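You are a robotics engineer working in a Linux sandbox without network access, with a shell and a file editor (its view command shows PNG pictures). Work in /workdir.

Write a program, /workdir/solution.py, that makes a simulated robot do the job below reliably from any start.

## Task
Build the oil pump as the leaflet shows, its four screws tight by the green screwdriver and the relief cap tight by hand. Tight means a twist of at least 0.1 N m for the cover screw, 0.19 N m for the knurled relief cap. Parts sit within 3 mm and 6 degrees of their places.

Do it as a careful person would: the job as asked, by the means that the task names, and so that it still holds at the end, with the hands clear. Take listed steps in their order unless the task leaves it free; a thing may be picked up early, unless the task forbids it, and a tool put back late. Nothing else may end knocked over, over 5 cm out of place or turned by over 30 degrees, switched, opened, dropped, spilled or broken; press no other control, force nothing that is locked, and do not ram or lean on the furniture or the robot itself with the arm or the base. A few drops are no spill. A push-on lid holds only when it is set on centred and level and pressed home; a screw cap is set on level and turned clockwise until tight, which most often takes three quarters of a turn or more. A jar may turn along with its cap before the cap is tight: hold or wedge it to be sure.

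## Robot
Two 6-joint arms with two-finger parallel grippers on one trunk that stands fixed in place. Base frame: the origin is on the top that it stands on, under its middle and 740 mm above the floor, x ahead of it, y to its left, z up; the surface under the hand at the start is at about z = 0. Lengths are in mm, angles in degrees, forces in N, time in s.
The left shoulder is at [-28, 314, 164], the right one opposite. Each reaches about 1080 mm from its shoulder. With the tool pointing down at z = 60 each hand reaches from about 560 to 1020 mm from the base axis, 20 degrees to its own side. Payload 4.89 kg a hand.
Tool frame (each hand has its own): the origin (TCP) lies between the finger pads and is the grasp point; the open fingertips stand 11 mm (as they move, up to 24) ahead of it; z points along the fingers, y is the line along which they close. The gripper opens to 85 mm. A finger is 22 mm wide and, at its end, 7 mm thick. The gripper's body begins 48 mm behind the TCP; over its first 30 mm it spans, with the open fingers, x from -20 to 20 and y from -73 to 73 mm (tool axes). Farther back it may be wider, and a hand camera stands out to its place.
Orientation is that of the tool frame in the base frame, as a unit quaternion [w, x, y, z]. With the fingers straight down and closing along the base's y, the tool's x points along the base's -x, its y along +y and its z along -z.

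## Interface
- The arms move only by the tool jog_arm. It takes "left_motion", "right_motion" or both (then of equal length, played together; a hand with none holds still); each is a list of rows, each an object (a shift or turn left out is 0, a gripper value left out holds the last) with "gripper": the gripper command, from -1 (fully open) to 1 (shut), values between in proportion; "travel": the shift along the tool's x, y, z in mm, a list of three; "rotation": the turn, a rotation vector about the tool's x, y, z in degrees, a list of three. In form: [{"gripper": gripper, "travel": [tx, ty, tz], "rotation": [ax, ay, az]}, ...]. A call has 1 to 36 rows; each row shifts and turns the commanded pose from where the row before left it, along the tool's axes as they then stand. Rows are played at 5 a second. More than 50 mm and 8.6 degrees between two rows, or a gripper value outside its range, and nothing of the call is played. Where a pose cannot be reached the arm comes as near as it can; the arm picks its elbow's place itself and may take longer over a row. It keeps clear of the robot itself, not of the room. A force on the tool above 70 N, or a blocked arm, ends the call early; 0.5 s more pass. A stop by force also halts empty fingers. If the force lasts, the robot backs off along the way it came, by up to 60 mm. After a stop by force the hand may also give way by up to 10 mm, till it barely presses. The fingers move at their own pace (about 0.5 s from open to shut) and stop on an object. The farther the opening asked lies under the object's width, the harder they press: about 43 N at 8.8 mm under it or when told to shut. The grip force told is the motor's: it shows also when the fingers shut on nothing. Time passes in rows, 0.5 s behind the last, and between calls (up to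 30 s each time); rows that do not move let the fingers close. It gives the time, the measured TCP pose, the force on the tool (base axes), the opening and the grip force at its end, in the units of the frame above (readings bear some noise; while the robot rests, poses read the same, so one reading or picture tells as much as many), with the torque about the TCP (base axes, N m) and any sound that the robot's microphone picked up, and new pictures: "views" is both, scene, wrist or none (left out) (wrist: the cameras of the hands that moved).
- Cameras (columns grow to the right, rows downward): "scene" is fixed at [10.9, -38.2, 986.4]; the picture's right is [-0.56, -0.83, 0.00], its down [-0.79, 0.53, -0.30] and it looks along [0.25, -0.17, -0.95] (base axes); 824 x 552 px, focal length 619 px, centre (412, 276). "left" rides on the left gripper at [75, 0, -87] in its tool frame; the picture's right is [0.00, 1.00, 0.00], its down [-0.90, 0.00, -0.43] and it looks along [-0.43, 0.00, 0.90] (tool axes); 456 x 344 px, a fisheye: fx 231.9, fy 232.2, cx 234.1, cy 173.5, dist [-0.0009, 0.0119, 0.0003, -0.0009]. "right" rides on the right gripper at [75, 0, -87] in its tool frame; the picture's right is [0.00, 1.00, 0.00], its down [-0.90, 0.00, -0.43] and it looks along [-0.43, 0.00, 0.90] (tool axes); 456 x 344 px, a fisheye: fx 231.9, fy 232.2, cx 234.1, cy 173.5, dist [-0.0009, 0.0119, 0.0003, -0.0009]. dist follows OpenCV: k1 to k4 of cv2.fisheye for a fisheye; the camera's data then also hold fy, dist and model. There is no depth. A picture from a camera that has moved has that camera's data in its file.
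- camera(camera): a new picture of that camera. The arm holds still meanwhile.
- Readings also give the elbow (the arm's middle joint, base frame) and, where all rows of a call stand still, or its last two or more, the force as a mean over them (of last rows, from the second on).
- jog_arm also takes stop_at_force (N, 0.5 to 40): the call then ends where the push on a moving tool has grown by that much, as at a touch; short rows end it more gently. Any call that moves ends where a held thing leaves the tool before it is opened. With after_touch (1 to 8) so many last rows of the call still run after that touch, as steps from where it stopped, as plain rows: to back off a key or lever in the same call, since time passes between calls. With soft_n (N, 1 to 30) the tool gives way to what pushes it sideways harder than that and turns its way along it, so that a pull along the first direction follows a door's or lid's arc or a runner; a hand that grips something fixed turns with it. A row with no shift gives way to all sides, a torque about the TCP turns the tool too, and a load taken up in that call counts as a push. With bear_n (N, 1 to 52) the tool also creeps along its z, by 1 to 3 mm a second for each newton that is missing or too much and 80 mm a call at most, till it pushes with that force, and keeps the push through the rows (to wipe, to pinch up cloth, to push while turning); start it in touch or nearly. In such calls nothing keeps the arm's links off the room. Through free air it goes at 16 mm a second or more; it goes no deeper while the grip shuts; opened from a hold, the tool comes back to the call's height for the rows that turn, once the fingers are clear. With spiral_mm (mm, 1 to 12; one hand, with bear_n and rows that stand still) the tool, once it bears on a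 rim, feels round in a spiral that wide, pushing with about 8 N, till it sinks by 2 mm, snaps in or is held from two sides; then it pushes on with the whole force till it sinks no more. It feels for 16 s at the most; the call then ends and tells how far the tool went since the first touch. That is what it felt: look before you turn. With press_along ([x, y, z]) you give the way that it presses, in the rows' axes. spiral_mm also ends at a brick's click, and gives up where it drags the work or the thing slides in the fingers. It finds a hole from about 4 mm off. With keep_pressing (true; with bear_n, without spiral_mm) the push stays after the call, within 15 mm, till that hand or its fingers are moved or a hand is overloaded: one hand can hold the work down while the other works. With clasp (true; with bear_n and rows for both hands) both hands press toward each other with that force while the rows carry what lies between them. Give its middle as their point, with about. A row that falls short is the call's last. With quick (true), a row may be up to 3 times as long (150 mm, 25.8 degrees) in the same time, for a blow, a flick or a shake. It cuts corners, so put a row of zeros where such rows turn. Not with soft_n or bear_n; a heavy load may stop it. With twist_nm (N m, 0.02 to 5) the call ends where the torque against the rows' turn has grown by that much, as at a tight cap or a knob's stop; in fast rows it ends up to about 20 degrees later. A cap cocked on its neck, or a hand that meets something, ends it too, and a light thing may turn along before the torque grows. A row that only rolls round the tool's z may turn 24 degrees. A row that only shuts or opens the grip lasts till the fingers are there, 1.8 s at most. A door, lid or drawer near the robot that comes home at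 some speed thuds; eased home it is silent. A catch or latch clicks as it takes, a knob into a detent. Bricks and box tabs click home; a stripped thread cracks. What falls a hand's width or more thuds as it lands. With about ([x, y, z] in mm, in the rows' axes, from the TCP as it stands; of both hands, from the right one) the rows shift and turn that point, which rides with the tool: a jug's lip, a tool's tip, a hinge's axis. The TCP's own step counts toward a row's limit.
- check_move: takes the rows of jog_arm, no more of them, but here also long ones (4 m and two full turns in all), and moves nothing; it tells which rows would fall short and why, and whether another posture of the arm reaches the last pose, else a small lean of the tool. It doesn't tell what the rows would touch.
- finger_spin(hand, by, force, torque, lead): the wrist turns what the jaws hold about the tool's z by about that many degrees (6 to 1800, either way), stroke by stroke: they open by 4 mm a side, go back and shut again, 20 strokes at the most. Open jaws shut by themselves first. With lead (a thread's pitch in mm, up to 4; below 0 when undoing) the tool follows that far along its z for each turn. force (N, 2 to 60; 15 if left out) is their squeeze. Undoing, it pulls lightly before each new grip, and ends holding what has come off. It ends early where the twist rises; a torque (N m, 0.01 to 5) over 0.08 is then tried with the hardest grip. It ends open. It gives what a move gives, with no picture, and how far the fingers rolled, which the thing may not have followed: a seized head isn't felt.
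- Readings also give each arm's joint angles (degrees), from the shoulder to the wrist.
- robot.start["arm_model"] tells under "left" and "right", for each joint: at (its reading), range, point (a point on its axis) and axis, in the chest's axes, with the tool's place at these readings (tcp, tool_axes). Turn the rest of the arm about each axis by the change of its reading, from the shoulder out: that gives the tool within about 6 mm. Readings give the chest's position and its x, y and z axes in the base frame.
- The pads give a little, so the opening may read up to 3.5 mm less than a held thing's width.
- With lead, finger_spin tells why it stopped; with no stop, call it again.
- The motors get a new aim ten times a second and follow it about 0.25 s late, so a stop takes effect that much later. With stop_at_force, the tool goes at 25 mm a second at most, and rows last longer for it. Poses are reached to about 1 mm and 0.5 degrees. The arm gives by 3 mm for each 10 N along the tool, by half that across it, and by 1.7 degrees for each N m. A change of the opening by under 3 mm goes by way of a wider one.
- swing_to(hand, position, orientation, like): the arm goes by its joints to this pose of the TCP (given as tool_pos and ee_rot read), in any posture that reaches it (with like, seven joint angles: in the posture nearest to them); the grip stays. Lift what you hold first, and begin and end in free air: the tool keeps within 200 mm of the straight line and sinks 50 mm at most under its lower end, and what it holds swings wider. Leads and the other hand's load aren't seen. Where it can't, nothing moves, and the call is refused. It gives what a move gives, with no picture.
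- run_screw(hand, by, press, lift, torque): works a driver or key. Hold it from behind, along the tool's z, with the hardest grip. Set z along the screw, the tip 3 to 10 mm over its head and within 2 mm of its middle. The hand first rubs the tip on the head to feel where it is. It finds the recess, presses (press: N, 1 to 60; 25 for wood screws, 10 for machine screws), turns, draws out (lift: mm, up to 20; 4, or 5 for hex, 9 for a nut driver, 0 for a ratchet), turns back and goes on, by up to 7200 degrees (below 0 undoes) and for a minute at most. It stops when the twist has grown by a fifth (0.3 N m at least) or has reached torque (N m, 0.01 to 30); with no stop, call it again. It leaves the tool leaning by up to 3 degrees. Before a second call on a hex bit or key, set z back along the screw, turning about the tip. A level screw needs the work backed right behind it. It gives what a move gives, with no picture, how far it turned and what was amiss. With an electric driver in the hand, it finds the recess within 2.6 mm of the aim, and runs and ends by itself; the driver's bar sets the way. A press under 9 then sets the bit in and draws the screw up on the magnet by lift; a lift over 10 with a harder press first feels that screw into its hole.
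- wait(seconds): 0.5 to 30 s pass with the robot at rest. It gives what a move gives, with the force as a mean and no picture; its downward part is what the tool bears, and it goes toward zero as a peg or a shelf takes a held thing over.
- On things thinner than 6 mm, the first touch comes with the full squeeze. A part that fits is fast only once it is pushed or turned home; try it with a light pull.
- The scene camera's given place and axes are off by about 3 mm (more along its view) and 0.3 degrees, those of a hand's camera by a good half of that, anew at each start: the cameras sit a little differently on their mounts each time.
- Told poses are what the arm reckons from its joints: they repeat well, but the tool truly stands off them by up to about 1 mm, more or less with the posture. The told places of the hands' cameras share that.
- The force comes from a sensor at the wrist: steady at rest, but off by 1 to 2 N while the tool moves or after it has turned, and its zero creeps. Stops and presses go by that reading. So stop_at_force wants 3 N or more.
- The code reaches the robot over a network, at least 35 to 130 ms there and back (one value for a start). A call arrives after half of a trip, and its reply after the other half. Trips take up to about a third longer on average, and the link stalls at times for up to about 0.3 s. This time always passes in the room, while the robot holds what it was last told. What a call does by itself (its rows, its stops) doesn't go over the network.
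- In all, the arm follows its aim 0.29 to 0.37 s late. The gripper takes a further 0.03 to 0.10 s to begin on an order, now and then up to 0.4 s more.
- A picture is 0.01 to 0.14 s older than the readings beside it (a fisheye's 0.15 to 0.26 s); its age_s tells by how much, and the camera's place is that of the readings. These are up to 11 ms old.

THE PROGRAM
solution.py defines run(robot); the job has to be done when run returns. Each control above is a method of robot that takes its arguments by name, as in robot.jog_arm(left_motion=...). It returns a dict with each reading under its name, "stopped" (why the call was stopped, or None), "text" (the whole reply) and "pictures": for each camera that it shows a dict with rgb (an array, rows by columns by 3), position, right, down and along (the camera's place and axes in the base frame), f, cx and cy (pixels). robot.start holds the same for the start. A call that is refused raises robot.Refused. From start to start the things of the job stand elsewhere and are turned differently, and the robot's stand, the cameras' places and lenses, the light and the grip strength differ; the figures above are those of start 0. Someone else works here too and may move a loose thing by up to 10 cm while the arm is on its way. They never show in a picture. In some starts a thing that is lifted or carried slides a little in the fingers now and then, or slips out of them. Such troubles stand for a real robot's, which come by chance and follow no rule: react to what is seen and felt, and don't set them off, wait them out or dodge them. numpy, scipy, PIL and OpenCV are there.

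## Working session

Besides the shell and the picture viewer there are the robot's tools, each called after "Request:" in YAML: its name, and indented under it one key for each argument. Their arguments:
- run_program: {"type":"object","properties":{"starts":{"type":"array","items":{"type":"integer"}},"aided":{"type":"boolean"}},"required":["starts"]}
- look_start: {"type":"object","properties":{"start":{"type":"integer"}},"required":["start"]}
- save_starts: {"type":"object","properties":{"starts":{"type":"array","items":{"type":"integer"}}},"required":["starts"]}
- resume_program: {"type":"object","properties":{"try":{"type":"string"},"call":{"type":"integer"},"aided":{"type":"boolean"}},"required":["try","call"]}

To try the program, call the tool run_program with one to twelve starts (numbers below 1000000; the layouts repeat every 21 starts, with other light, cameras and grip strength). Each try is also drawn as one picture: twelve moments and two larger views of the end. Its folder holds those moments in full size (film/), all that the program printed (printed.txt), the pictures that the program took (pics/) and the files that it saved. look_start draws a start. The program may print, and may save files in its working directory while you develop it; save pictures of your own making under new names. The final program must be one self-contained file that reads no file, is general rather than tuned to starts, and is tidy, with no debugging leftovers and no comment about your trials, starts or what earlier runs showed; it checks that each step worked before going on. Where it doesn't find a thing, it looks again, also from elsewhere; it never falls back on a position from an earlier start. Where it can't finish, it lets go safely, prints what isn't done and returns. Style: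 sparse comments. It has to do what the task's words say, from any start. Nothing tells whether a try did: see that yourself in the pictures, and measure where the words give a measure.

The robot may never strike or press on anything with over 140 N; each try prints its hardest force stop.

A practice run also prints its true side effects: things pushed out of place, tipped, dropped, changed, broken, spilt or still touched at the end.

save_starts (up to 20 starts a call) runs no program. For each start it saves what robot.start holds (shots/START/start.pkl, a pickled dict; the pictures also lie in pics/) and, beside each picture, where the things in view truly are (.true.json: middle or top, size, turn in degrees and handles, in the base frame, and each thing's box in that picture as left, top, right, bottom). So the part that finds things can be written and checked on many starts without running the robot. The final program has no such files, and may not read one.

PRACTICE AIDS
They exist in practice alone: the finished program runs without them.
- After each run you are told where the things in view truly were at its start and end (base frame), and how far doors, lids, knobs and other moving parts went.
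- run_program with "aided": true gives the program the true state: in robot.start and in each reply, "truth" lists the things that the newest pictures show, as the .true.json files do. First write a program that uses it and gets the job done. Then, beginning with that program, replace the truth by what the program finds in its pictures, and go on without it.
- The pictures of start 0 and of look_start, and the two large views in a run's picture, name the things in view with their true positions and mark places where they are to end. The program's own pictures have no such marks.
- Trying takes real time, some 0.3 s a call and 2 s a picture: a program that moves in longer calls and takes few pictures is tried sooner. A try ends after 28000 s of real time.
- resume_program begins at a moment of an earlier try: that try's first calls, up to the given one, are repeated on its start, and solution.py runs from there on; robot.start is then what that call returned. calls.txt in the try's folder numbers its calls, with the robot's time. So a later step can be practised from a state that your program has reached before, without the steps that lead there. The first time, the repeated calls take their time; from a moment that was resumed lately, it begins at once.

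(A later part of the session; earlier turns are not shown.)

```bash
cd /workdir && cat src/45_grasp.py src/50_view.py src/52_edges.py
```

```text
# ---------------------------------------------------------------- grasps

PLATES = ("housing", "cover")
# Where a part can be held: width, height of upright fingertips, highest middle of a leaning grip, and cost.
HOLDS = {
    "dowel": [(8, 22, 33, 0)], "bush": [(25, 13.5, 16, 0)], "screw": [(11, 32, 38, 0), (6, 14, 20, 6)],
    "drive": [(12, 46, 58, 0), (12, 36, 44, 3), (37, 14, 20, 7)], "idler": [(12, 35, 43, 0), (37, 14, 20, 7)],
    "piston": [(14, 12, 17, 0), (14, 6, 11, 5)], "spring": [(13, 14, 20, 0), (13, 6, 13, 5)],
    "cap": [(32, 16, 30, 0), (32, 27, 32, 2)], "housing": [(58, 4, 13, 0), (58, 10, 15, 1)],
    "cover": [(58, 3, 9, 0), (58, 7, 10, 2)],
}
REVERSIBLE = ("dowel", "piston", "spring", *PLATES)
Move = collections.namedtuple("Move", "cost part hand width opening grip hold goal")


def grip_pose(width, anchor, pitch, across=0.0, bite=6.0):
    """The tool on a part's axis at anchor, leaning by pitch; the axis crosses the pads bite behind their tips."""
    return shift(z=anchor) @ turn(Y, pitch) @ DOWN @ shift(x=across, z=bite - fingertip(width))


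@functools.cache
def grips(kind):
    """Groups of (cost, width, tool poses in the part's frame), the surest first."""
    groups = []
    for width, tips, highest, cost in HOLDS[kind]:
        for lean in (0, 12, 24, 36) + (() if kind in PLATES else (48, 60, 72, 85)):
            s, c = np.sin(np.radians(lean)), np.cos(np.radians(lean))
            anchor, pitches = min(tips + 6 * c + 11 * s, max(highest, tips + 6 * c ** 4)), {lean, -lean}
            if kind in PLATES:
                for off in (0, 14, 28, 40):
                    poses = [shift(y=y) @ turn(Z, 90) @ grip_pose(width, anchor, p) for p in pitches for y in {off, -off}]
                    groups.append((cost + lean / 12 + off / 14, width, poses))
                if kind == "housing":
                    poses = [shift(x, y) @ turn(Z, 90) @ grip_pose(12, anchor, p)
                             for p in pitches for x in (-23, 23) for y in (-16, 16)]
                    groups.append((cost + lean / 12 + 8, 12, poses))
            else:
                groups.append((cost + lean / 12, width, [grip_pose(width, anchor, p) for p in pitches]))
                if lean > 20:
                    poses = [grip_pose(width, anchor, p, np.sign(p) * 8 * c ** 0.5, 2.5) for p in pitches]
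                    groups.append((cost + lean / 12 + 1.5, width, poses))

    def fits(G, width):
        balls = gripper_balls(width + 3)
        return (Thing(kind, pose()).distance(carry(G, balls[:, :3])) > balls[:, 3]).all() or width == 12 and kind in PLATES

    groups = [(cost, width, np.array([G for G in poses if fits(G, width)])) for cost, width, poses in groups]
    return sorted((group for group in groups if len(group[2])), key=lambda group: group[0])


def spins(kind):
    return np.array([turn(Z, a) for a in range(0, 360, 180 if kind in PLATES else 15)])


def raised(T, balls, level=CRUISE + 6):
    """Tool poses lifted straight up until the hand is clear of the loose parts."""
    T = np.array(T)
    T[..., 2, 3] += np.maximum(level - height(T, balls), 10)
    return T


def spare_room(rig, hand, checks):
    """The least clearance per candidate over checks of (tool poses, balls, things to skip)."""
    spare = np.full(len(checks[0][0]), 99.0)
    for poses, balls, skip in checks:
        alive = np.flatnonzero(spare > 0)
        if len(alive):
            q = joints(hand, poses[alive])
            travel = np.nan_to_num(np.minimum(q - JOINT_LOW, JOINT_HIGH - q) * [1, 1, 3, 1, 1, 0.5]).min(1) - 2
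            q[(travel < 0) | (height(poses[alive], balls) < 0)] = np.nan
            spare[alive] = np.min([spare[alive], travel, rig.clearance(hand, q, balls, skip, None)], 0)
    return spare


def access(rig, hand, poses, width, opening, part, skip=(), rise=70):
    """Clearance for coming to poses with open fingers and for lifting there with shut ones."""
    shut, wide = gripper_balls(width), gripper_balls(opening)
    back = poses @ shift(z=-35)
    return spare_room(rig, hand, [(poses, wide, [part, *skip]), (poses, shut, [part, *skip]),
                                  (poses @ shift(z=-15), wide, [part, *skip]), (back, wide, [part, *skip]),
                                  (raised(back, wide), wide, [part, *skip]), (shift(z=25) @ poses, shut, [part, *skip]),
                                  (shift(z=rise) @ poses, shut, [part, *skip])])


def plan_move(rig, part, goals, limit=99.0, skip=(), hands=HANDS):
    """The surest single grasp that takes the part to one of goals, given as (cost, pose), or None."""
    best, turns = None, spins(part.kind)
    holds = np.vstack([turns, shift(z=part.length) @ DOWN @ turns]) if part.kind in REVERSIBLE else turns
    targets = np.vstack([T @ turns for _, T in goals])
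    tolls = np.repeat([toll for toll, _ in goals], len(turns))
    ease = np.array([1, 1, 1, 0.5, 0.5, 0.3]) / 400
    for cost, width, group in grips(part.kind):
        if cost > limit or best and cost >= best.cost:
            break
        for hand, grip in itertools.product(hands, group):
            picks = part.T @ holds @ grip
            usable = np.flatnonzero((picks[:, 2, 2] < -0.2) & ((np.abs(picks[:, 2, 1]) < 0.14) | upright(part)))
            for spare, penalty in ((16, 0), (9, 1), (6, 3)) if len(usable) else ():
                take = access(rig, hand, picks[usable], width, width + spare, part, skip, CRUISE + 6)
                if take.max() > (2.5 if spare == 16 else 0.8):
                    break
            else:
                continue
            put = access(rig, hand, targets @ grip, width, width + 7, part, skip)
            if put.max() > 0.3:
                q = joints(hand, picks[usable])
                first = np.where(take > 0.8, 3 / (1 + np.abs(take)) + norm((q - rig.q(hand)) * ease), 99)
                way = norm((joints(hand, targets @ grip) - q[first.argmin()]) * ease)
                second = np.where(put > 0.3, 2 / (1 + np.abs(put)) + way + tolls, 99)
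                total = cost + penalty + first.min() + second.min() + 0.3 * (hand == "left")
                if best is None or total < best.cost:
                    hold = holds[usable[first.argmin()]]
                    best = Move(total, part, hand, width, width + spare, grip, hold, targets[second.argmin()])
    return best


# ---------------------------------------------------------------- pictures

class View:
    """A picture with its camera's pose, and which of its pixels the robot leaves free."""

    def __init__(self, rig, picture, hand=None):
        self.hand = hand
        self.told = pose(picture["position"], np.column_stack([picture[k] for k in ("right", "down", "along")]))
        self.T = self.told @ rig.mount.get(hand, pose())
        self.focal = np.array([picture["f"], picture.get("fy", picture["f"])])
        self.centre = np.array([picture["cx"], picture["cy"]])
        self.dist = picture.get("dist")
        self.rgb = cv2.GaussianBlur(picture["rgb"], (0, 0), 0.6)
        self.shape = self.rgb.shape[:2]
        self.backdrop = None
        self.free = norm(self.pixels() - self.centre) < (1.02 * self.focal[0] if hand else 1e3)
        for side in HANDS:
            T, capsules = links(side, rig.q(side))
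            balls = rig.hand_balls(side, load=None)
            if side == hand:
                balls = balls[balls[:, 2] > -90]
            arm = [[*p, r, 0] for a, b, r in capsules for p in np.linspace(a[0], b[0], int(norm(b - a)[0] / 25) + 2)]
            balls[:, :3] = carry(T[0], balls[:, :3])
            self.free &= ~self.cover_balls(np.vstack([balls, arm]), 3.0)
            if rig.load[side]:
                hidden = np.zeros(self.shape, np.uint8)
                for outline in rims_of(rig.load[side][0].kind, 3.0):
                    self.paint(hidden, carry(T[0] @ rig.load[side][1], outline), 1)
                self.free &= hidden == 0

    @property
    def eye(self):
        return self.T[:3, 3]

    def pixels(self):
        return np.moveaxis(np.indices(self.shape, np.float32)[::-1], 0, -1)

    def project(self, points, T=None):
        T = self.T if T is None else T
        p = (points - T[:3, 3]) @ T[:3, :3]
        r = np.hypot(p[..., 0], p[..., 1]) + 1e-9
        off_axis = np.minimum(np.arctan2(r, p[..., 2]), 1.5)
        if self.dist is None:
            spread = np.tan(off_axis)
        else:
            spread = off_axis * np.polyval([*self.dist[::-1], 1], off_axis ** 2)
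        return self.centre + self.focal * p[..., :2] * (spread / r)[..., None]

    def cast(self, points, level=0.0):
        """Where the lines of sight through points meet a level plane."""
        return self.eye + (points - self.eye) * (self.eye[2] - level) / np.maximum(self.eye[2] - points[..., 2:], 20)

    def floor(self):
        """Where each pixel's line of sight meets the table."""
        flat = (self.pixels() - self.centre) / self.focal
        spread = norm(flat) + 1e-9
        off_axis = spread / np.polyval([*self.dist[::-1], 1], spread ** 2)
        rays = np.dstack([flat * (np.sin(off_axis) / spread)[..., None], np.cos(off_axis)]) @ self.T[:3, :3].T
        return self.eye + rays * self.eye[2] / np.maximum(-rays[..., 2:], 1e-3)

    def paint(self, image, points, value):
        """Fills the outline of a convex set of points."""
        points = points[angle(points - self.eye, self.T[:3, 2]) < 84]
        if len(points) > 2:
            cv2.fillConvexPoly(image, cv2.convexHull(np.int32(self.project(points) * 16)), value, shift=4)

    def sample(self, image, uv):
        flat = np.asarray(uv, np.float32).reshape(-1, 2)
        rows = np.resize(flat, (len(flat) // 1024 + 1, 1024, 2))
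        values = cv2.remap(image, rows, None, cv2.INTER_LINEAR)
        return values.reshape(-1, *image.shape[2:])[:len(flat)].reshape(*uv.shape[:-1], *image.shape[2:])

    def cover_balls(self, balls, margin):
        mask = np.zeros(self.shape, np.uint8)
        to, radius = balls[:, :3] - self.eye, balls[:, 3] + margin
        keep = (norm(to) > radius) & (angle(to, self.T[:3, 2]) < 100)
        to, half = unit(to[keep]), np.arcsin(radius[keep] / norm(to[keep]))[:, None, None]
        u = unit(np.cross(to, self.T[:3, 0] + 0.3 * self.T[:3, 1]))
        a = np.linspace(0, 2 * np.pi, 16, endpoint=False)[:, None]
        cone = np.cos(half) * to[:, None] + np.sin(half) * (np.cos(a) * u[:, None] + np.sin(a) * np.cross(to, u)[:, None])
        for outline in self.project(self.eye + cone):
            cv2.fillPoly(mask, [np.round(outline).astype(np.int32)], 1)
        return mask > 0


def lattice(low, high, step, z=0.0):
    x, y = (np.arange(a, b, step, dtype=float) for a, b in zip(low, high))
    return np.stack(np.broadcast_arrays(x[:, None], y, float(z)), -1)


def tints(rgb):
    """Brightness, red against green, and green against blue, on a log scale."""
    return np.log(rgb + np.float32(6)) @ np.array([[0.3, 1, 0], [0.5, -1, 1], [0.2, 0, -1]], np.float32)


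def guess_station(views):
    """Where the red plate and the two racks stand on the green mat, and how plainly."""
    floor, stencil = lattice((0, -1100), (700, 600), 4, 10), lattice((-120, -340), (120.1, 280), 4, 3)
    plate, rack, rack2 = (Thing(k, pose()).distance(stencil) for k in ("base", "gear rack", "pin rack"))
    fixed = np.minimum(plate, np.minimum(rack, rack2))
    ring = (plate < 0) & (Thing("base", pose()).distance(stencil + 15 * Z) > 4)
    band = (fixed > 4) & (fixed < 35)
    score = 0
    for view in views:
        tint = tints(view.rgb)
        green = (tint[..., 2] * 0.3 - tint[..., 1])[view.free & (tint[..., 0] > 3)]
        mat = np.median(tint[view.free & (tint[..., 0] > 3)][green > np.percentile(green, 85)], 0)
        tint = tint - mat
        is_mat = (tint[..., 1] < 0.11) & (np.abs(tint[..., 2]) < 0.2)
        is_red = (tint[..., 1] > 0.55) & (tint[..., 2] < 0.25)
        uv = view.project(floor)
        for mask, weights in ((2 * is_mat - 1, band - 1.0 * (fixed < 0)), (is_red, 5.0 * ring - 2 * band)):
            seen = view.sample((mask * view.free).astype(np.float32), uv)
            score = score + cv2.matchTemplate(seen, weights.astype(np.float32), cv2.TM_CCORR)
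    i, j = np.unravel_index(score.argmax(), score.shape)
    rival = np.where(norm(np.moveaxis(np.indices(score.shape), 0, -1) - [i, j]) > 15, score, 0).max()
    return shift(*(floor[i, j] - stencil[0, 0])[:2]), score[i, j] - rival


# ---------------------------------------------------------------- fitting models to edges

RAY_STEPS = np.array([1.5, 3, 5, 8, 12, 17, 23, 30, 38, 48, 60, 75])[:, None]
PROFILE = np.arange(-8, 8.1, 0.5)


def edges(thing, eye, others=()):
    """Points and directions of the edges that show from eye."""
    step = 1.2 + (thing.high - thing.low).max() / 70
    local = carry(inv(thing.T), eye)
    points, directions = [], []
    for solid in [*thing.solids, *HOLES.get(thing.kind, ())]:
        x, y, z, radius, _, half, corner = solid
        ring, normals = rim(solid, step)
        for level in {z - half, z + half}:
            points.append(ring + level * Z)
            directions.append(np.cross(Z, normals))
        to = (local - [x, y, 0]) * [1, 1, 0]
        if half and corner == radius < norm(to):
            for sign in (-1, 1):
                out = carry(turn(Z, sign * np.degrees(np.arccos(radius / norm(to)))), radius * unit(to))
                levels = np.arange(z - half + step / 2, z + half, step)[:, None]
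                points.append(out + [x, y, 0] + levels * Z)
                directions.append(Z + 0 * levels)
    points, directions = carry(thing.T, np.vstack(points)), np.vstack(directions) @ thing.T[:3, :3].T
    rays = points[:, None] + RAY_STEPS * unit(eye - points)[:, None]
    shown = thing.distance(rays).min(1) > -0.15
    for other in others:
        if other is not thing and other.distance(thing.middle) < thing.radius + 70:
            shown[shown] = other.distance(rays[shown]).min(1) > 0
    return points[shown], directions[shown]


def edge_offsets(view, points, directions, width):
    """Per edge point: its pixel and normal, the offset of the picture's edge along that, and its strength."""
    uv = view.project(points)
    along = view.project(points + 0.1 * directions) - uv
    normals = unit(along[:, ::-1] * [1, -1])
    profile = view.sample(view.rgb, uv[:, None] + PROFILE[:, None] * normals[:, None]).astype(np.float32)
    slope = norm((profile[:, 2:] - profile[:, :-2]) / (profile.mean(1, keepdims=True) + 25)) ** 2
    pull = slope * np.exp(-0.5 * (PROFILE[1:-1] / width) ** 2)
    total = pull.sum(1) + 1e-9
    offsets = pull @ PROFILE[1:-1] / total
    free = np.minimum(*(view.sample(view.free.view(np.uint8), uv + s * 2 * normals) for s in (-1, 1)))
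    strength = total / width / (total / width + 0.04) * np.minimum(norm(along) / 0.1, 2) / 2
    return uv, normals, offsets, strength * free


def nudge(amounts):
    return pose(amounts[:3]) @ turn(amounts[3:])


def edge_equations(view, thing, width, moves, others=()):
    """Weighted pixel offsets of the thing's edges, and how each of the small moves changes them."""
    points, directions = edges(thing, view.eye, others)
    if not len(points):
        return np.zeros((0, len(moves))), np.zeros(0)
    uv, normals, offsets, strength = edge_offsets(view, points, directions, width)
    weight = np.sqrt(strength / (1 + (offsets / (0.6 * width)) ** 2))
    slopes = np.stack([dot(view.project(carry(move, points)) - uv, normals) for move in moves], 1)
    return slopes * weight[:, None], offsets * weight


def solve(equations, spreads, drift):
    """The least-squares step; spreads is how far each unknown may stray, drift how far it has."""
    A, b = (np.concatenate(part) for part in zip(*equations))
    prior = 4.0 / np.square(spreads)
    return np.linalg.solve(A.T @ A + np.diag(prior), A.T @ b - prior * drift)


def calibrate(rig, views):
    """Fits the station's place and both camera mounts to the edges of the pump base."""
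    steps = np.eye(6)
    spreads = np.array([30, 30, 0.5, 0.05, 0.05, 0.2] + [2, 2, 2, 0.25, 0.25, 0.25] * 2)
    rough, drift = rig.station, np.zeros(18)
    for width in (5, 5, 4, 4, 3, 3, 2, 2, 1.5, 1.5, 1.2, 1.2, 1, 1, 1, 1):
        base, equations = Thing("base", rig.station), []
        for view in views:
            moves = [base.T @ nudge(s) @ inv(base.T) for s in steps]
            moves += [view.T @ inv(nudge(s * (view.hand == hand))) @ inv(view.T) for hand in HANDS for s in steps]
            equations.append(edge_equations(view, base, width, moves))
        drift += 1.4 * solve(equations, spreads, drift)
        rig.station = rough @ nudge(drift[:6])
        rig.mount = {hand: nudge(drift[6 * i + 6:6 * i + 12]) for i, hand in enumerate(HANDS)}
        for view in views:
            view.T = view.told @ rig.mount[view.hand]


def fit_edges(thing, views, spreads, others=(), frame=np.eye(4), widths=(2, 2, 1.5, 1.5, 1.2, 1.2, 1, 1)):
    """Moves the thing onto its edges; spreads says how far it may shift and turn about frame's axes."""
    rough, drift = thing.T, np.zeros(6)
    pivot = pose(thing.middle, frame[:3, :3])
    moves = [pivot @ nudge(step) @ inv(pivot) for step in np.eye(6)]
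    for width in widths:
        drift += 1.4 * solve([edge_equations(v, thing, width, moves, others) for v in views], spreads, drift)
        thing.T = pivot @ nudge(drift) @ inv(pivot) @ rough
    return drift
```

```bash
cd /workdir && cat src/53_find.py src/55_look.py
```

```text
# ---------------------------------------------------------------- finding parts by their outlines

# Mean and spread of the tints of each surface, taken against those of the mat.
PAINTS = {
    "bright": ((0.55, 0.14, -0.16), (0.45, 0.06, 0.06)), "mirror": ((-0.4, 0.12, -0.06), (0.5, 0.07, 0.08)),
    "black": ((-1.5, 0.12, -0.12), (0.5, 0.1, 0.11)), "sheen": ((-0.7, 0.22, -0.12), (0.4, 0.06, 0.07)),
    "brass": ((0.2, 0.21, 0.08), (0.45, 0.07, 0.1)), "gold": ((-0.2, 0.53, 0.87), (0.6, 0.15, 0.28)),
    "gleam": ((0.6, 0.24, 0.3), (0.4, 0.13, 0.28)), "blue": ((-0.3, -0.38, -0.65), (0.7, 0.16, 0.2)),
    "green": ((0.1, -0.28, 0.38), (0.35, 0.11, 0.12)),
}
STEEL, DARK, BRONZE = ("bright", "mirror"), ("black", "sheen"), ("gold", "gleam")
LOOKS = {
    "dowel": [STEEL], "housing": [("blue",)], "drive": [STEEL] * 3, "idler": [STEEL, DARK, STEEL],
    "cover": [("bright",)], "bush": [BRONZE] * 2, "screw": [("brass",)] * 2, "piston": [STEEL],
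    "spring": [("gold",)], "cap": [BRONZE], "driver": [STEEL, ("green",), DARK, ("green",)],
}
COUNTS = dict.fromkeys(LOOKS, 1) | {"dowel": 2, "bush": 2, "screw": 4}
MAT, LINE, PLATE, RACK, BLOCK = range(1, 6)
FACES = {("base", 0): BLOCK, ("base", 1): PLATE, ("gear rack", 0): RACK, ("pin rack", 0): RACK}
MARKS = {"base": [slab(7.5, 43, 7, 7, -41, corner=0)],
         "gear rack": [rod(4, 16, 17, 44, 120), rod(4, 16, 17, -64, 240)],
         "pin rack": [rod(4, 12, 13, 39, -299), rod(4, 12, 13, -59, -161)]}
LEAN = turn(Y, 26.8)
SOCKETS = [("dowel", (-40, -173 - 38 * i, 4)) for i in range(2)] + [("screw", (20, -173 - 38 * i, 4)) for i in range(4)]


def density(tint, mean, spread):
    spread = np.float32(spread)
    return np.exp(-0.5 * np.square((tint - np.float32(mean)) / spread) @ np.ones(3, np.float32)) / spread.prod(-1)


def fixed(rig):
    return [t for t in rig.things if t.built or t.kind not in LOOKS]


def loose(rig):
    held = [load[0] for load in rig.load.values() if load]
    return [t for t in rig.things if t.kind in LOOKS and not t.built and t not in held]


def ground_labels(rig, view):
    """Which fixed surface each pixel would show with no part in the way; 0 where that is not known."""
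    x, y, _ = np.moveaxis(carry(inv(rig.station), view.floor()), -1, 0)
    labels = np.select([(np.abs(x + 10) > 290) | (np.abs(y + 15) > 362), np.abs(y - 300) > 8.5, np.abs(y - 300) < 3.5],
                       [0, MAT, LINE]).astype(np.uint8)
    solids = [(solid[2] + solid[5], FACES.get((thing.kind, i), 0), thing.T, solid) for thing in fixed(rig)
              for i, solid in enumerate([*thing.solids, *HOLES.get(thing.kind, ()), *MARKS.get(thing.kind, ())])]
    for _, label, T, solid in sorted(solids, key=lambda s: s[0] + s[2][2, 3] - 0.1 * bool(s[1])):
        rims = ends(solid, 1 + max(solid[3:5]) / 6, 2.5)
        view.paint(labels, carry(T, np.linspace(*rims, int(solid[5] / 25) + 2).reshape(-1, 3)), 0)
        if label:
            view.paint(labels, carry(T, ends(solid, 6, -2.0)[1]), label)
    return labels * view.free


def local_mean(tint, where, spread):
    """The tint of a surface as it varies across the picture, leaving out whatever lies on it."""
    small, where = tint[1::3, 1::3], where[1::3, 1::3]
    mean = np.broadcast_to(np.median(small[where], 0), small.shape)
    for blur, slack in ((13, 1.7), (4.5, 1.3)):
        weight = np.float32(where & (norm((small - mean) / spread) < slack))[..., None]
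        sums = cv2.GaussianBlur(np.dstack([(small - mean) * weight, weight]), (0, 0), blur)
        mean = mean + sums[..., :3] / (sums[..., 3:] + 0.01)
    return cv2.resize(mean, tint.shape[1::-1])


def read_backdrop(rig, view):
    """Per pixel: the tints against the mat, how well the fixed surface explains them, and if that is known."""
    labels, tint = ground_labels(rig, view), tints(view.rgb)
    if np.count_nonzero(labels == MAT) < 400:
        return np.zeros((*view.shape, 5), np.float32)
    mat = local_mean(tint, labels == MAT, (0.7, 0.07, 0.12))
    noise = np.sqrt(1 + np.square(30 * np.exp(-tint[..., :1])) * np.float32([0, 1, 1]))
    change, known = tint - mat, labels == MAT
    for label, spread in ((LINE, (1, 3, 6)), (PLATE, (1.5, 4, 1.3)), (RACK, (1, 1, 1)), (BLOCK, (1, 1, 1))):
        where = labels == label
        if where[1::3, 1::3].sum() > 15:
            own = local_mean(tint, where, np.multiply(spread, (0.35, 0.07, 0.12)))
            change[where], noise[where] = (tint - own)[where], noise[where] * spread
            known |= where
    fit = density(change, 0, noise * (0.1, 0.027, 0.03))
    fit += 0.4 * density(change, (-0.45, 0.01, 0), noise * (0.4, 0.04, 0.05))
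    return np.dstack([tint - mat, np.log(fit + 1e-3) * view.free, known]).astype(np.float32)


def shadow(image, view, outlines, origin, cell, values=itertools.repeat(1)):
    """Draws solids as the view casts them on the level of origin; image rows go along x."""
    for points, value in zip(outlines, values):
        spots = (view.cast(points, origin[2]) - origin)[:, 1::-1] / cell
        cv2.fillConvexPoly(image, cv2.convexHull(np.int32(spots * 16)), value, shift=4)


@functools.cache
def rims_of(kind, grow=0.0):
    return [ends(solid, max(solid[3:5]) / 2.5, grow).reshape(-1, 3) for solid in SHAPES[kind]]


def evidence(rig, view, plane, others, looks=(None,)):
    """Over a lattice: where the view tells anything, then per look how much it speaks for a new part (-1 to 1)."""
    if view.backdrop is None:
        view.backdrop = read_backdrop(rig, view)
    values = view.sample(view.backdrop, view.project(plane))
    tint, ground = values[..., :3], np.exp(values[..., 3])
    taken = np.zeros(ground.shape, np.uint8)
    for other in others:
        outlines = [carry(other.T, r) for r in rims_of(other.kind, 1.0)]
        shadow(taken, view, outlines, plane[0, 0], plane[1, 0, 0] - plane[0, 0, 0])
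    known = np.float32((ground > 60) | ((values[..., 4] > 0.99) & (taken == 0)))
    if looks[0] is None:
        odds = [25 / ground]
    else:
        fits = {name: density(tint, *paint) for name, paint in PAINTS.items()}
        rival = ground / 3 + 0.06 * sum(fits.values()) + 1
        odds = [(np.max([fits[name] for name in look], 0) + 1) / rival for look in looks]
    return np.array([known] + [np.clip(np.log(o) / 2.3, -1, 1) * known for o in odds], np.float32)


def sharpness(view, points):
    """Pixels per square millimetre of a level plane at points."""
    to = view.eye - points
    return (view.focal[0] / norm(to)) ** 2 * np.clip(unit(to)[..., 2], 0, 1)


def best_views(views, point, count=6):
    """The sharpest views of point, from different sides as far as possible."""
    ring = point + 12 * np.vstack([np.eye(3), -np.eye(3)])
    worth = np.array([sharpness(v, point) * v.sample(v.free.view(np.uint8), v.project(ring)).mean() ** 2 for v in views])
    sides, chosen = np.array([v.eye - point for v in views]), []
    while len(chosen) < count and worth.max() > 0.12:
        chosen.append(views[worth.argmax()])
        worth = worth * np.minimum(angle(sides, sides[worth.argmax()]) / 25, 1)
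    return chosen


def match(rig, views, kind, centre, reach, turns, levels, others):
    """The part's best pose near centre; turns are its attitudes and levels the heights of its lowest point."""
    part = Thing(kind, pose())
    middle, cell = part.middle, max(part.radius / (26 if reach < 10 else 16), 0.9)
    looks = list(dict.fromkeys(LOOKS[kind]))
    holes = [ends(hole, 6)[1] for hole in HOLES.get(kind, ()) if hole[3] > 8]
    rims = [r - middle for r in rims_of(kind, -0.5 * cell) + holes]
    marks = np.array([looks.index(look) + 1 for look in LOOKS[kind]] + [0] * len(holes))
    rests = -((np.vstack(rims_of(kind)) - middle) @ turns[:, 2, :3].T).min(0)
    steps = np.arange(-int(reach / cell), int(reach / cell) + 1) * cell
    spots = np.stack(np.meshgrid(centre[0] + steps, centre[1] + steps, levels, indexing="ij"), -1).reshape(-1, 3)
    half = reach + 1.35 * part.radius + 14
    plane = lattice(centre[:2] - half, centre[:2] + half, cell, centre[2])
    maps = []
    for view in views:
        layers = evidence(rig, view, plane, others, looks)
        layers[1:] -= 0.08 * (1 - layers[0])
        maps.append(layers * np.float32(np.minimum(sharpness(view, plane), 1.5) * cell ** 2))

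    def total(k, places, area=False):
        result, anchor = 0, places.mean(0)
        outlines = [anchor + carry(turns[k], r) for r in rims]
        for view, layers in zip(views, maps):
            seen = view.cast(anchor, centre[2])
            size = int(np.abs(view.cast(np.vstack(outlines), centre[2]) - seen).max() / cell) + 1
            order = np.argsort([r[0, 2] * dot(turns[k][:3, 2], view.eye - anchor) for r in rims])
            stencil = np.zeros((2 * size + 1,) * 2, np.uint8)
            shadow(stencil, view, [outlines[i] for i in order], seen - size * cell * (X + Y), cell, marks[order].tolist())
            sums = sum(cv2.filter2D(layers[0 if area else i], -1, np.float32(stencil == i), borderType=cv2.BORDER_CONSTANT)
                       for i in range(1, len(layers)))
            result = result + view.sample(sums, (view.cast(places, centre[2]) - plane[0, 0])[:, 1::-1] / cell)
        return result

    scores = np.array([total(k, spots + rest * Z) for k, rest in enumerate(rests)])
    k, i = np.unravel_index(scores.argmax(), scores.shape)
    place = spots[i] + rests[k] * Z
    part.T = pose(place) @ turns[k] @ pose(-middle)
    part.score = float(scores[k, i])
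    part.quality = part.score / (total(k, place[None], True)[0] + 30)
    return part


def attitudes(kind):
    """Groups of attitudes in which a part may rest; the first is the usual one."""
    if kind in PLATES:
        return [np.array([turn(Z, yaw) for yaw in range(0, 180, 10)])]
    if kind == "driver":
        return [np.array([turn(Z, yaw) @ turn(Y, 86.5) for yaw in range(0, 360, 8)])]
    tilts = {"drive": (41, 69.5, 90, 108), "idler": (41, 70, 90, 120.5), "bush": (72, 90), "screw": (86,)}
    yaws = range(0, 360 if kind in tilts else 180, 20)
    groups = [[pose()]] + [[turn(Z, yaw) @ turn(Y, tilt) for yaw in yaws] for tilt in tilts.get(kind, (90,))]
    return [np.array(group) for group in groups + [[DOWN]] * (kind in ("bush", "screw"))]


def lowest(thing):
    return carry(thing.T, np.vstack(rims_of(thing.kind)))[:, 2].min()


def upright(part):
    return angle(part.axis, Z) < 3


def support_levels(rig, point, reach):
    """Heights on which a part near point may rest."""
    solids = [(t.T, s) for t in rig.things if t.built or t.kind in MARKS for s in t.solids if min(s[3:5]) > 8]
    return sorted({0} | {round(T[2, 3] + s[2] + s[5]) for T, s in solids
                         if (np.abs(carry(inv(T), point) - s[:3])[:2] < s[3:5] + reach).all()})


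def polish(rig, views, part, others):
    """Betters a rough match by a finer search and then by the part's edges."""
    level, R = lowest(part), pose(R=part.T[:3, :3])
    turns, levels, spreads = [R], [level], [3, 3, 0.01, 0.01, 0.01, 0.01]
    if part.kind in (*PLATES, "driver"):
        turns, spreads[5] = [turn(Z, yaw) @ R for yaw in range(-6, 7, 2)], 3
    elif not upright(part):
        turns, spreads[5] = [turn(Z, yaw) @ R for yaw in range(-12, 13, 3)], 2
        if min(t.distance(carry(part.T, part.skin(4))).min() for t in others + fixed(rig)) < 2:
            turns = [T @ turn(Y, lean) for T in turns for lean in (-12, -6, 0, 6, 12)]
            levels, spreads = np.unique(np.clip(level + np.arange(-4, 5, 2.0), 0, None)), [2, 2, 1, 2, 2, 2]
    part = match(rig, views, part.kind, part.middle, 6, np.array(turns), levels, others)
    fit_edges(part, views, spreads, others + fixed(rig))
    part.found = rig.now["time"]
    return part


def identify(rig, views, seed, area, others):
    """The part that best explains a blob of that area at seed, or None."""
    def worth(part):
        return part.score * max(part.quality, 0) ** 0.3 * (1 if upright(part) else 0.93)

    patch = lattice(seed[:2] - 6, seed[:2] + 6.1, 1.5, seed[2])
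    found = []
    for kind, looks in LOOKS.items():
        hints = [np.maximum(evidence(rig, v, patch, others, looks)[1:].max(0), 0).mean() for v in views]
        model = Thing(kind, pose())
        if np.mean(hints) > 0.08 and area > 0.2 * model.volume ** (2 / 3):
            levels = support_levels(rig, seed, model.radius / 2)
            for turns in attitudes(kind):
                part = match(rig, views, kind, seed, 0.8 * model.radius + 5, turns, levels, others)
                if part.distance(seed) < 12 and part.quality > 0.15:
                    found.append(part)
    found = sorted(found, key=worth, reverse=True)[:4]
    return max((polish(rig, views, p, others) for p in found if worth(p) > 0.75 * worth(found[0])), key=worth, default=None)


def seeds(rig, views, low, high, others):
    """Points at which most views show something not yet explained, and the area of it; the largest first."""
    maps, planes = [], [lattice(low, high, 2.0, z) for z in (9, 20, 32, 43)]
    for plane in planes:
        sums = np.zeros((2, *plane.shape[:2]), np.float32)
        for view in views:
            sharp = np.minimum(sharpness(view, plane), 1)
            rows, columns = (np.flatnonzero((sharp > 0.25).any(axis)) for axis in (1, 0))
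            if len(rows) > 1 and len(columns) > 1:
                window = np.s_[rows[0]:rows[-1] + 1, columns[0]:columns[-1] + 1]
                sums[:, window[0], window[1]] += evidence(rig, view, plane[window], others) * sharp[window]
        maps.append(cv2.GaussianBlur(sums[1] / (sums[0] + 0.25), (0, 0), 0.8))
    best = np.max(maps, 0)
    blobs = ndimage.label(best > 0.3)[0]
    areas = 4 * np.bincount(blobs.ravel())
    bulk = cv2.GaussianBlur(np.maximum(best, 0), (0, 0), 3) * (best > 0.4)
    peaks = np.argwhere((bulk == ndimage.maximum_filter(bulk, 7)) & (bulk > 0))
    level = np.argmax([cv2.GaussianBlur(m, (0, 0), 2) for m in maps], 0)
    return [(planes[level[i, j]][i, j], areas[blobs[i, j]]) for i, j in sorted(peaks, key=lambda p: -bulk[tuple(p)])]


def place_leaflet(rig, views):
    """The leaflet's pose, from where the mat is hidden."""
    plane = lattice((130, -370), (300, 330), 2.0)
    seen = np.max([evidence(rig, v, carry(rig.station, plane), ())[1] * -np.float32(sharpness(v, carry(rig.station, plane)) > 0.15)
                   for v in views], 0)
    stencil = np.pad(np.full((12, 210), -1, np.float32), ((12, 0), (15, 15)), constant_values=1)
    score = cv2.matchTemplate(np.maximum(seen, 0) - np.float32(0.5), stencil, cv2.TM_CCORR)
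    i, j = np.unravel_index(score.argmax(), score.shape)
    return rig.station @ pose(plane[i + 12, j + 120]) @ LEAN


def discover(rig, views, low, high):
    """Adds the parts that the views show between two corners and that are not yet known."""
    for kind, place in SOCKETS:
        part = Thing(kind, rig.station @ pose(place))
        near = best_views(views, part.middle)
        inside = (low < part.middle[:2]).all() and (part.middle[:2] < high).all()
        if inside and len(near) > 1 and all(t.distance(part.middle) > 3 for t in loose(rig)):
            part = match(rig, near, kind, part.middle, 1, pose()[None], [part.T[2, 3]], loose(rig))
            if part.quality > -0.2:
                rig.things.append(polish(rig, near, part, loose(rig)))
    for _ in range(2):
        count = len(rig.things)
        for seed, area in seeds(rig, views, low, high, loose(rig)):
            near, others = best_views(views, seed), [t for t in loose(rig) if t.distance(seed) < 170]
            patch = lattice(seed[:2] - 2, seed[:2] + 2.1, 1.0, seed[2])
            known, odds = sum((evidence(rig, v, patch, others).mean((1, 2)) for v in near), np.zeros(2))
            part = identify(rig, near, seed, area, others) if known > 1.3 and odds > 0.35 * known else None
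            if part and part.quality > 0.22:
                rig.things.append(part)
        if len(rig.things) == count:
            break



# ---------------------------------------------------------------- looking

SIGHT = carry(turn(Y, 7), GAZE)
LOOK_TURNS = np.array([turn(Z, yaw) @ DOWN @ turn(Y, pitch) @ turn(X, lean) for yaw in range(0, 360, 30)
                       for pitch, lean in ((0, 0), (-15, 0), (15, 0), (-30, 0), (0, -25), (0, 25), (15, -40), (15, 40))])


def snap(rig, hand):
    rig.read(rig.robot.wait(seconds=0.5))
    return View(rig, rig.robot.camera(camera=hand)["pictures"][hand], hand)


def sees(view, point, reach):
    around = view.project(point + 14 * np.vstack([np.eye(3), -np.eye(3)]))
    to = view.eye - point
    return norm(to) < reach and angle(to, Z) < 52 and view.sample(view.free.astype(np.float32), around).min() > 0.9


def novelty(directions, known):
    """By how many degrees each direction differs from the nearest known one."""
    return angle(directions[:, None], np.array([-Z, *known])).min(1)


def look(rig, point, distance, known=(), hands=HANDS):
    """A picture of point from a side that is not yet known, or None."""
    tools = LOOK_TURNS.copy()
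    backs = -tools[:, :3, :3] @ SIGHT
    tools[:, :3, 3] = point + distance * backs - tools[:, :3, :3] @ CAMERA
    sight = point + np.linspace(0.2, 0.85, 9)[:, None] * distance * backs[:, None]
    fresh = novelty(backs, known)
    usable = (fresh > 17) & (rig.room_distance(sight).min(1) > 8) & (height(tools, gripper_balls(85)) > CRUISE)
    options = []
    for rank, hand in enumerate(hands):
        q = joints(hand, tools)
        good = usable & (spare_room(rig, hand, [(tools, rig.hand_balls(hand), ())]) > 8)
        for i in np.flatnonzero(good):
            capsules = links(hand, q[i])[1] + links(OTHER[hand], rig.q(OTHER[hand]))[1][:2]
            if capsule_distance(sight[i][None], capsules).min() > 15:
                travel = norm((q[i] - rig.q(hand)) * [1, 1, 1, 0.5, 0.5, 0.3])
                slant = abs(angle(backs[i], Z) - 28)
                options.append((min(fresh[i], 45) - 0.08 * travel - 0.6 * slant - 22 * rank, hand, tools[i]))
    for _, hand, T in sorted(options, key=lambda option: -option[0])[:3]:
        try:
            if rig.load[hand] is None and rig.opening[hand] < 85:
                rig.go(hand, T)
                if rig.clearance(hand, rig.q(hand), gripper_balls(85))[0] > 5:
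                    rig.set_opening(hand, 85)
            else:
                rig.go(hand, T)
            return snap(rig, hand)
        except Setback:
            continue
    return None


def look_round(rig, point, distance, count, views=(), hands=HANDS):
    """Adds to views until count of them show point from different sides."""
    views, known = list(views), []
    for view in views:
        if sees(view, point, 1.45 * distance) and novelty((view.eye - point)[None], known)[0] > 22:
            known.append(view.eye - point)
    while len(known) < count:
        view = look(rig, point, distance, known, hands) or look(rig, point, 1.35 * distance, known, hands)
        if view is None:
            break
        views.append(view)
        known.append(view.eye - point)
    return views


def survey_views(rig):
    views = []
    for i, y in enumerate(np.linspace(-345, 290, 7)):
        for x in np.linspace(-190, 190, 4)[::1 - i % 2 * 2]:
            point = carry(rig.station, [x, y, 20])
            if min(norm((point - SHOULDER * m)[:2]) for m in MIRROR.values()) > 95 and norm(point[:2]) > 75:
                views = look_round(rig, point, 255, 3, views)
    return views
```

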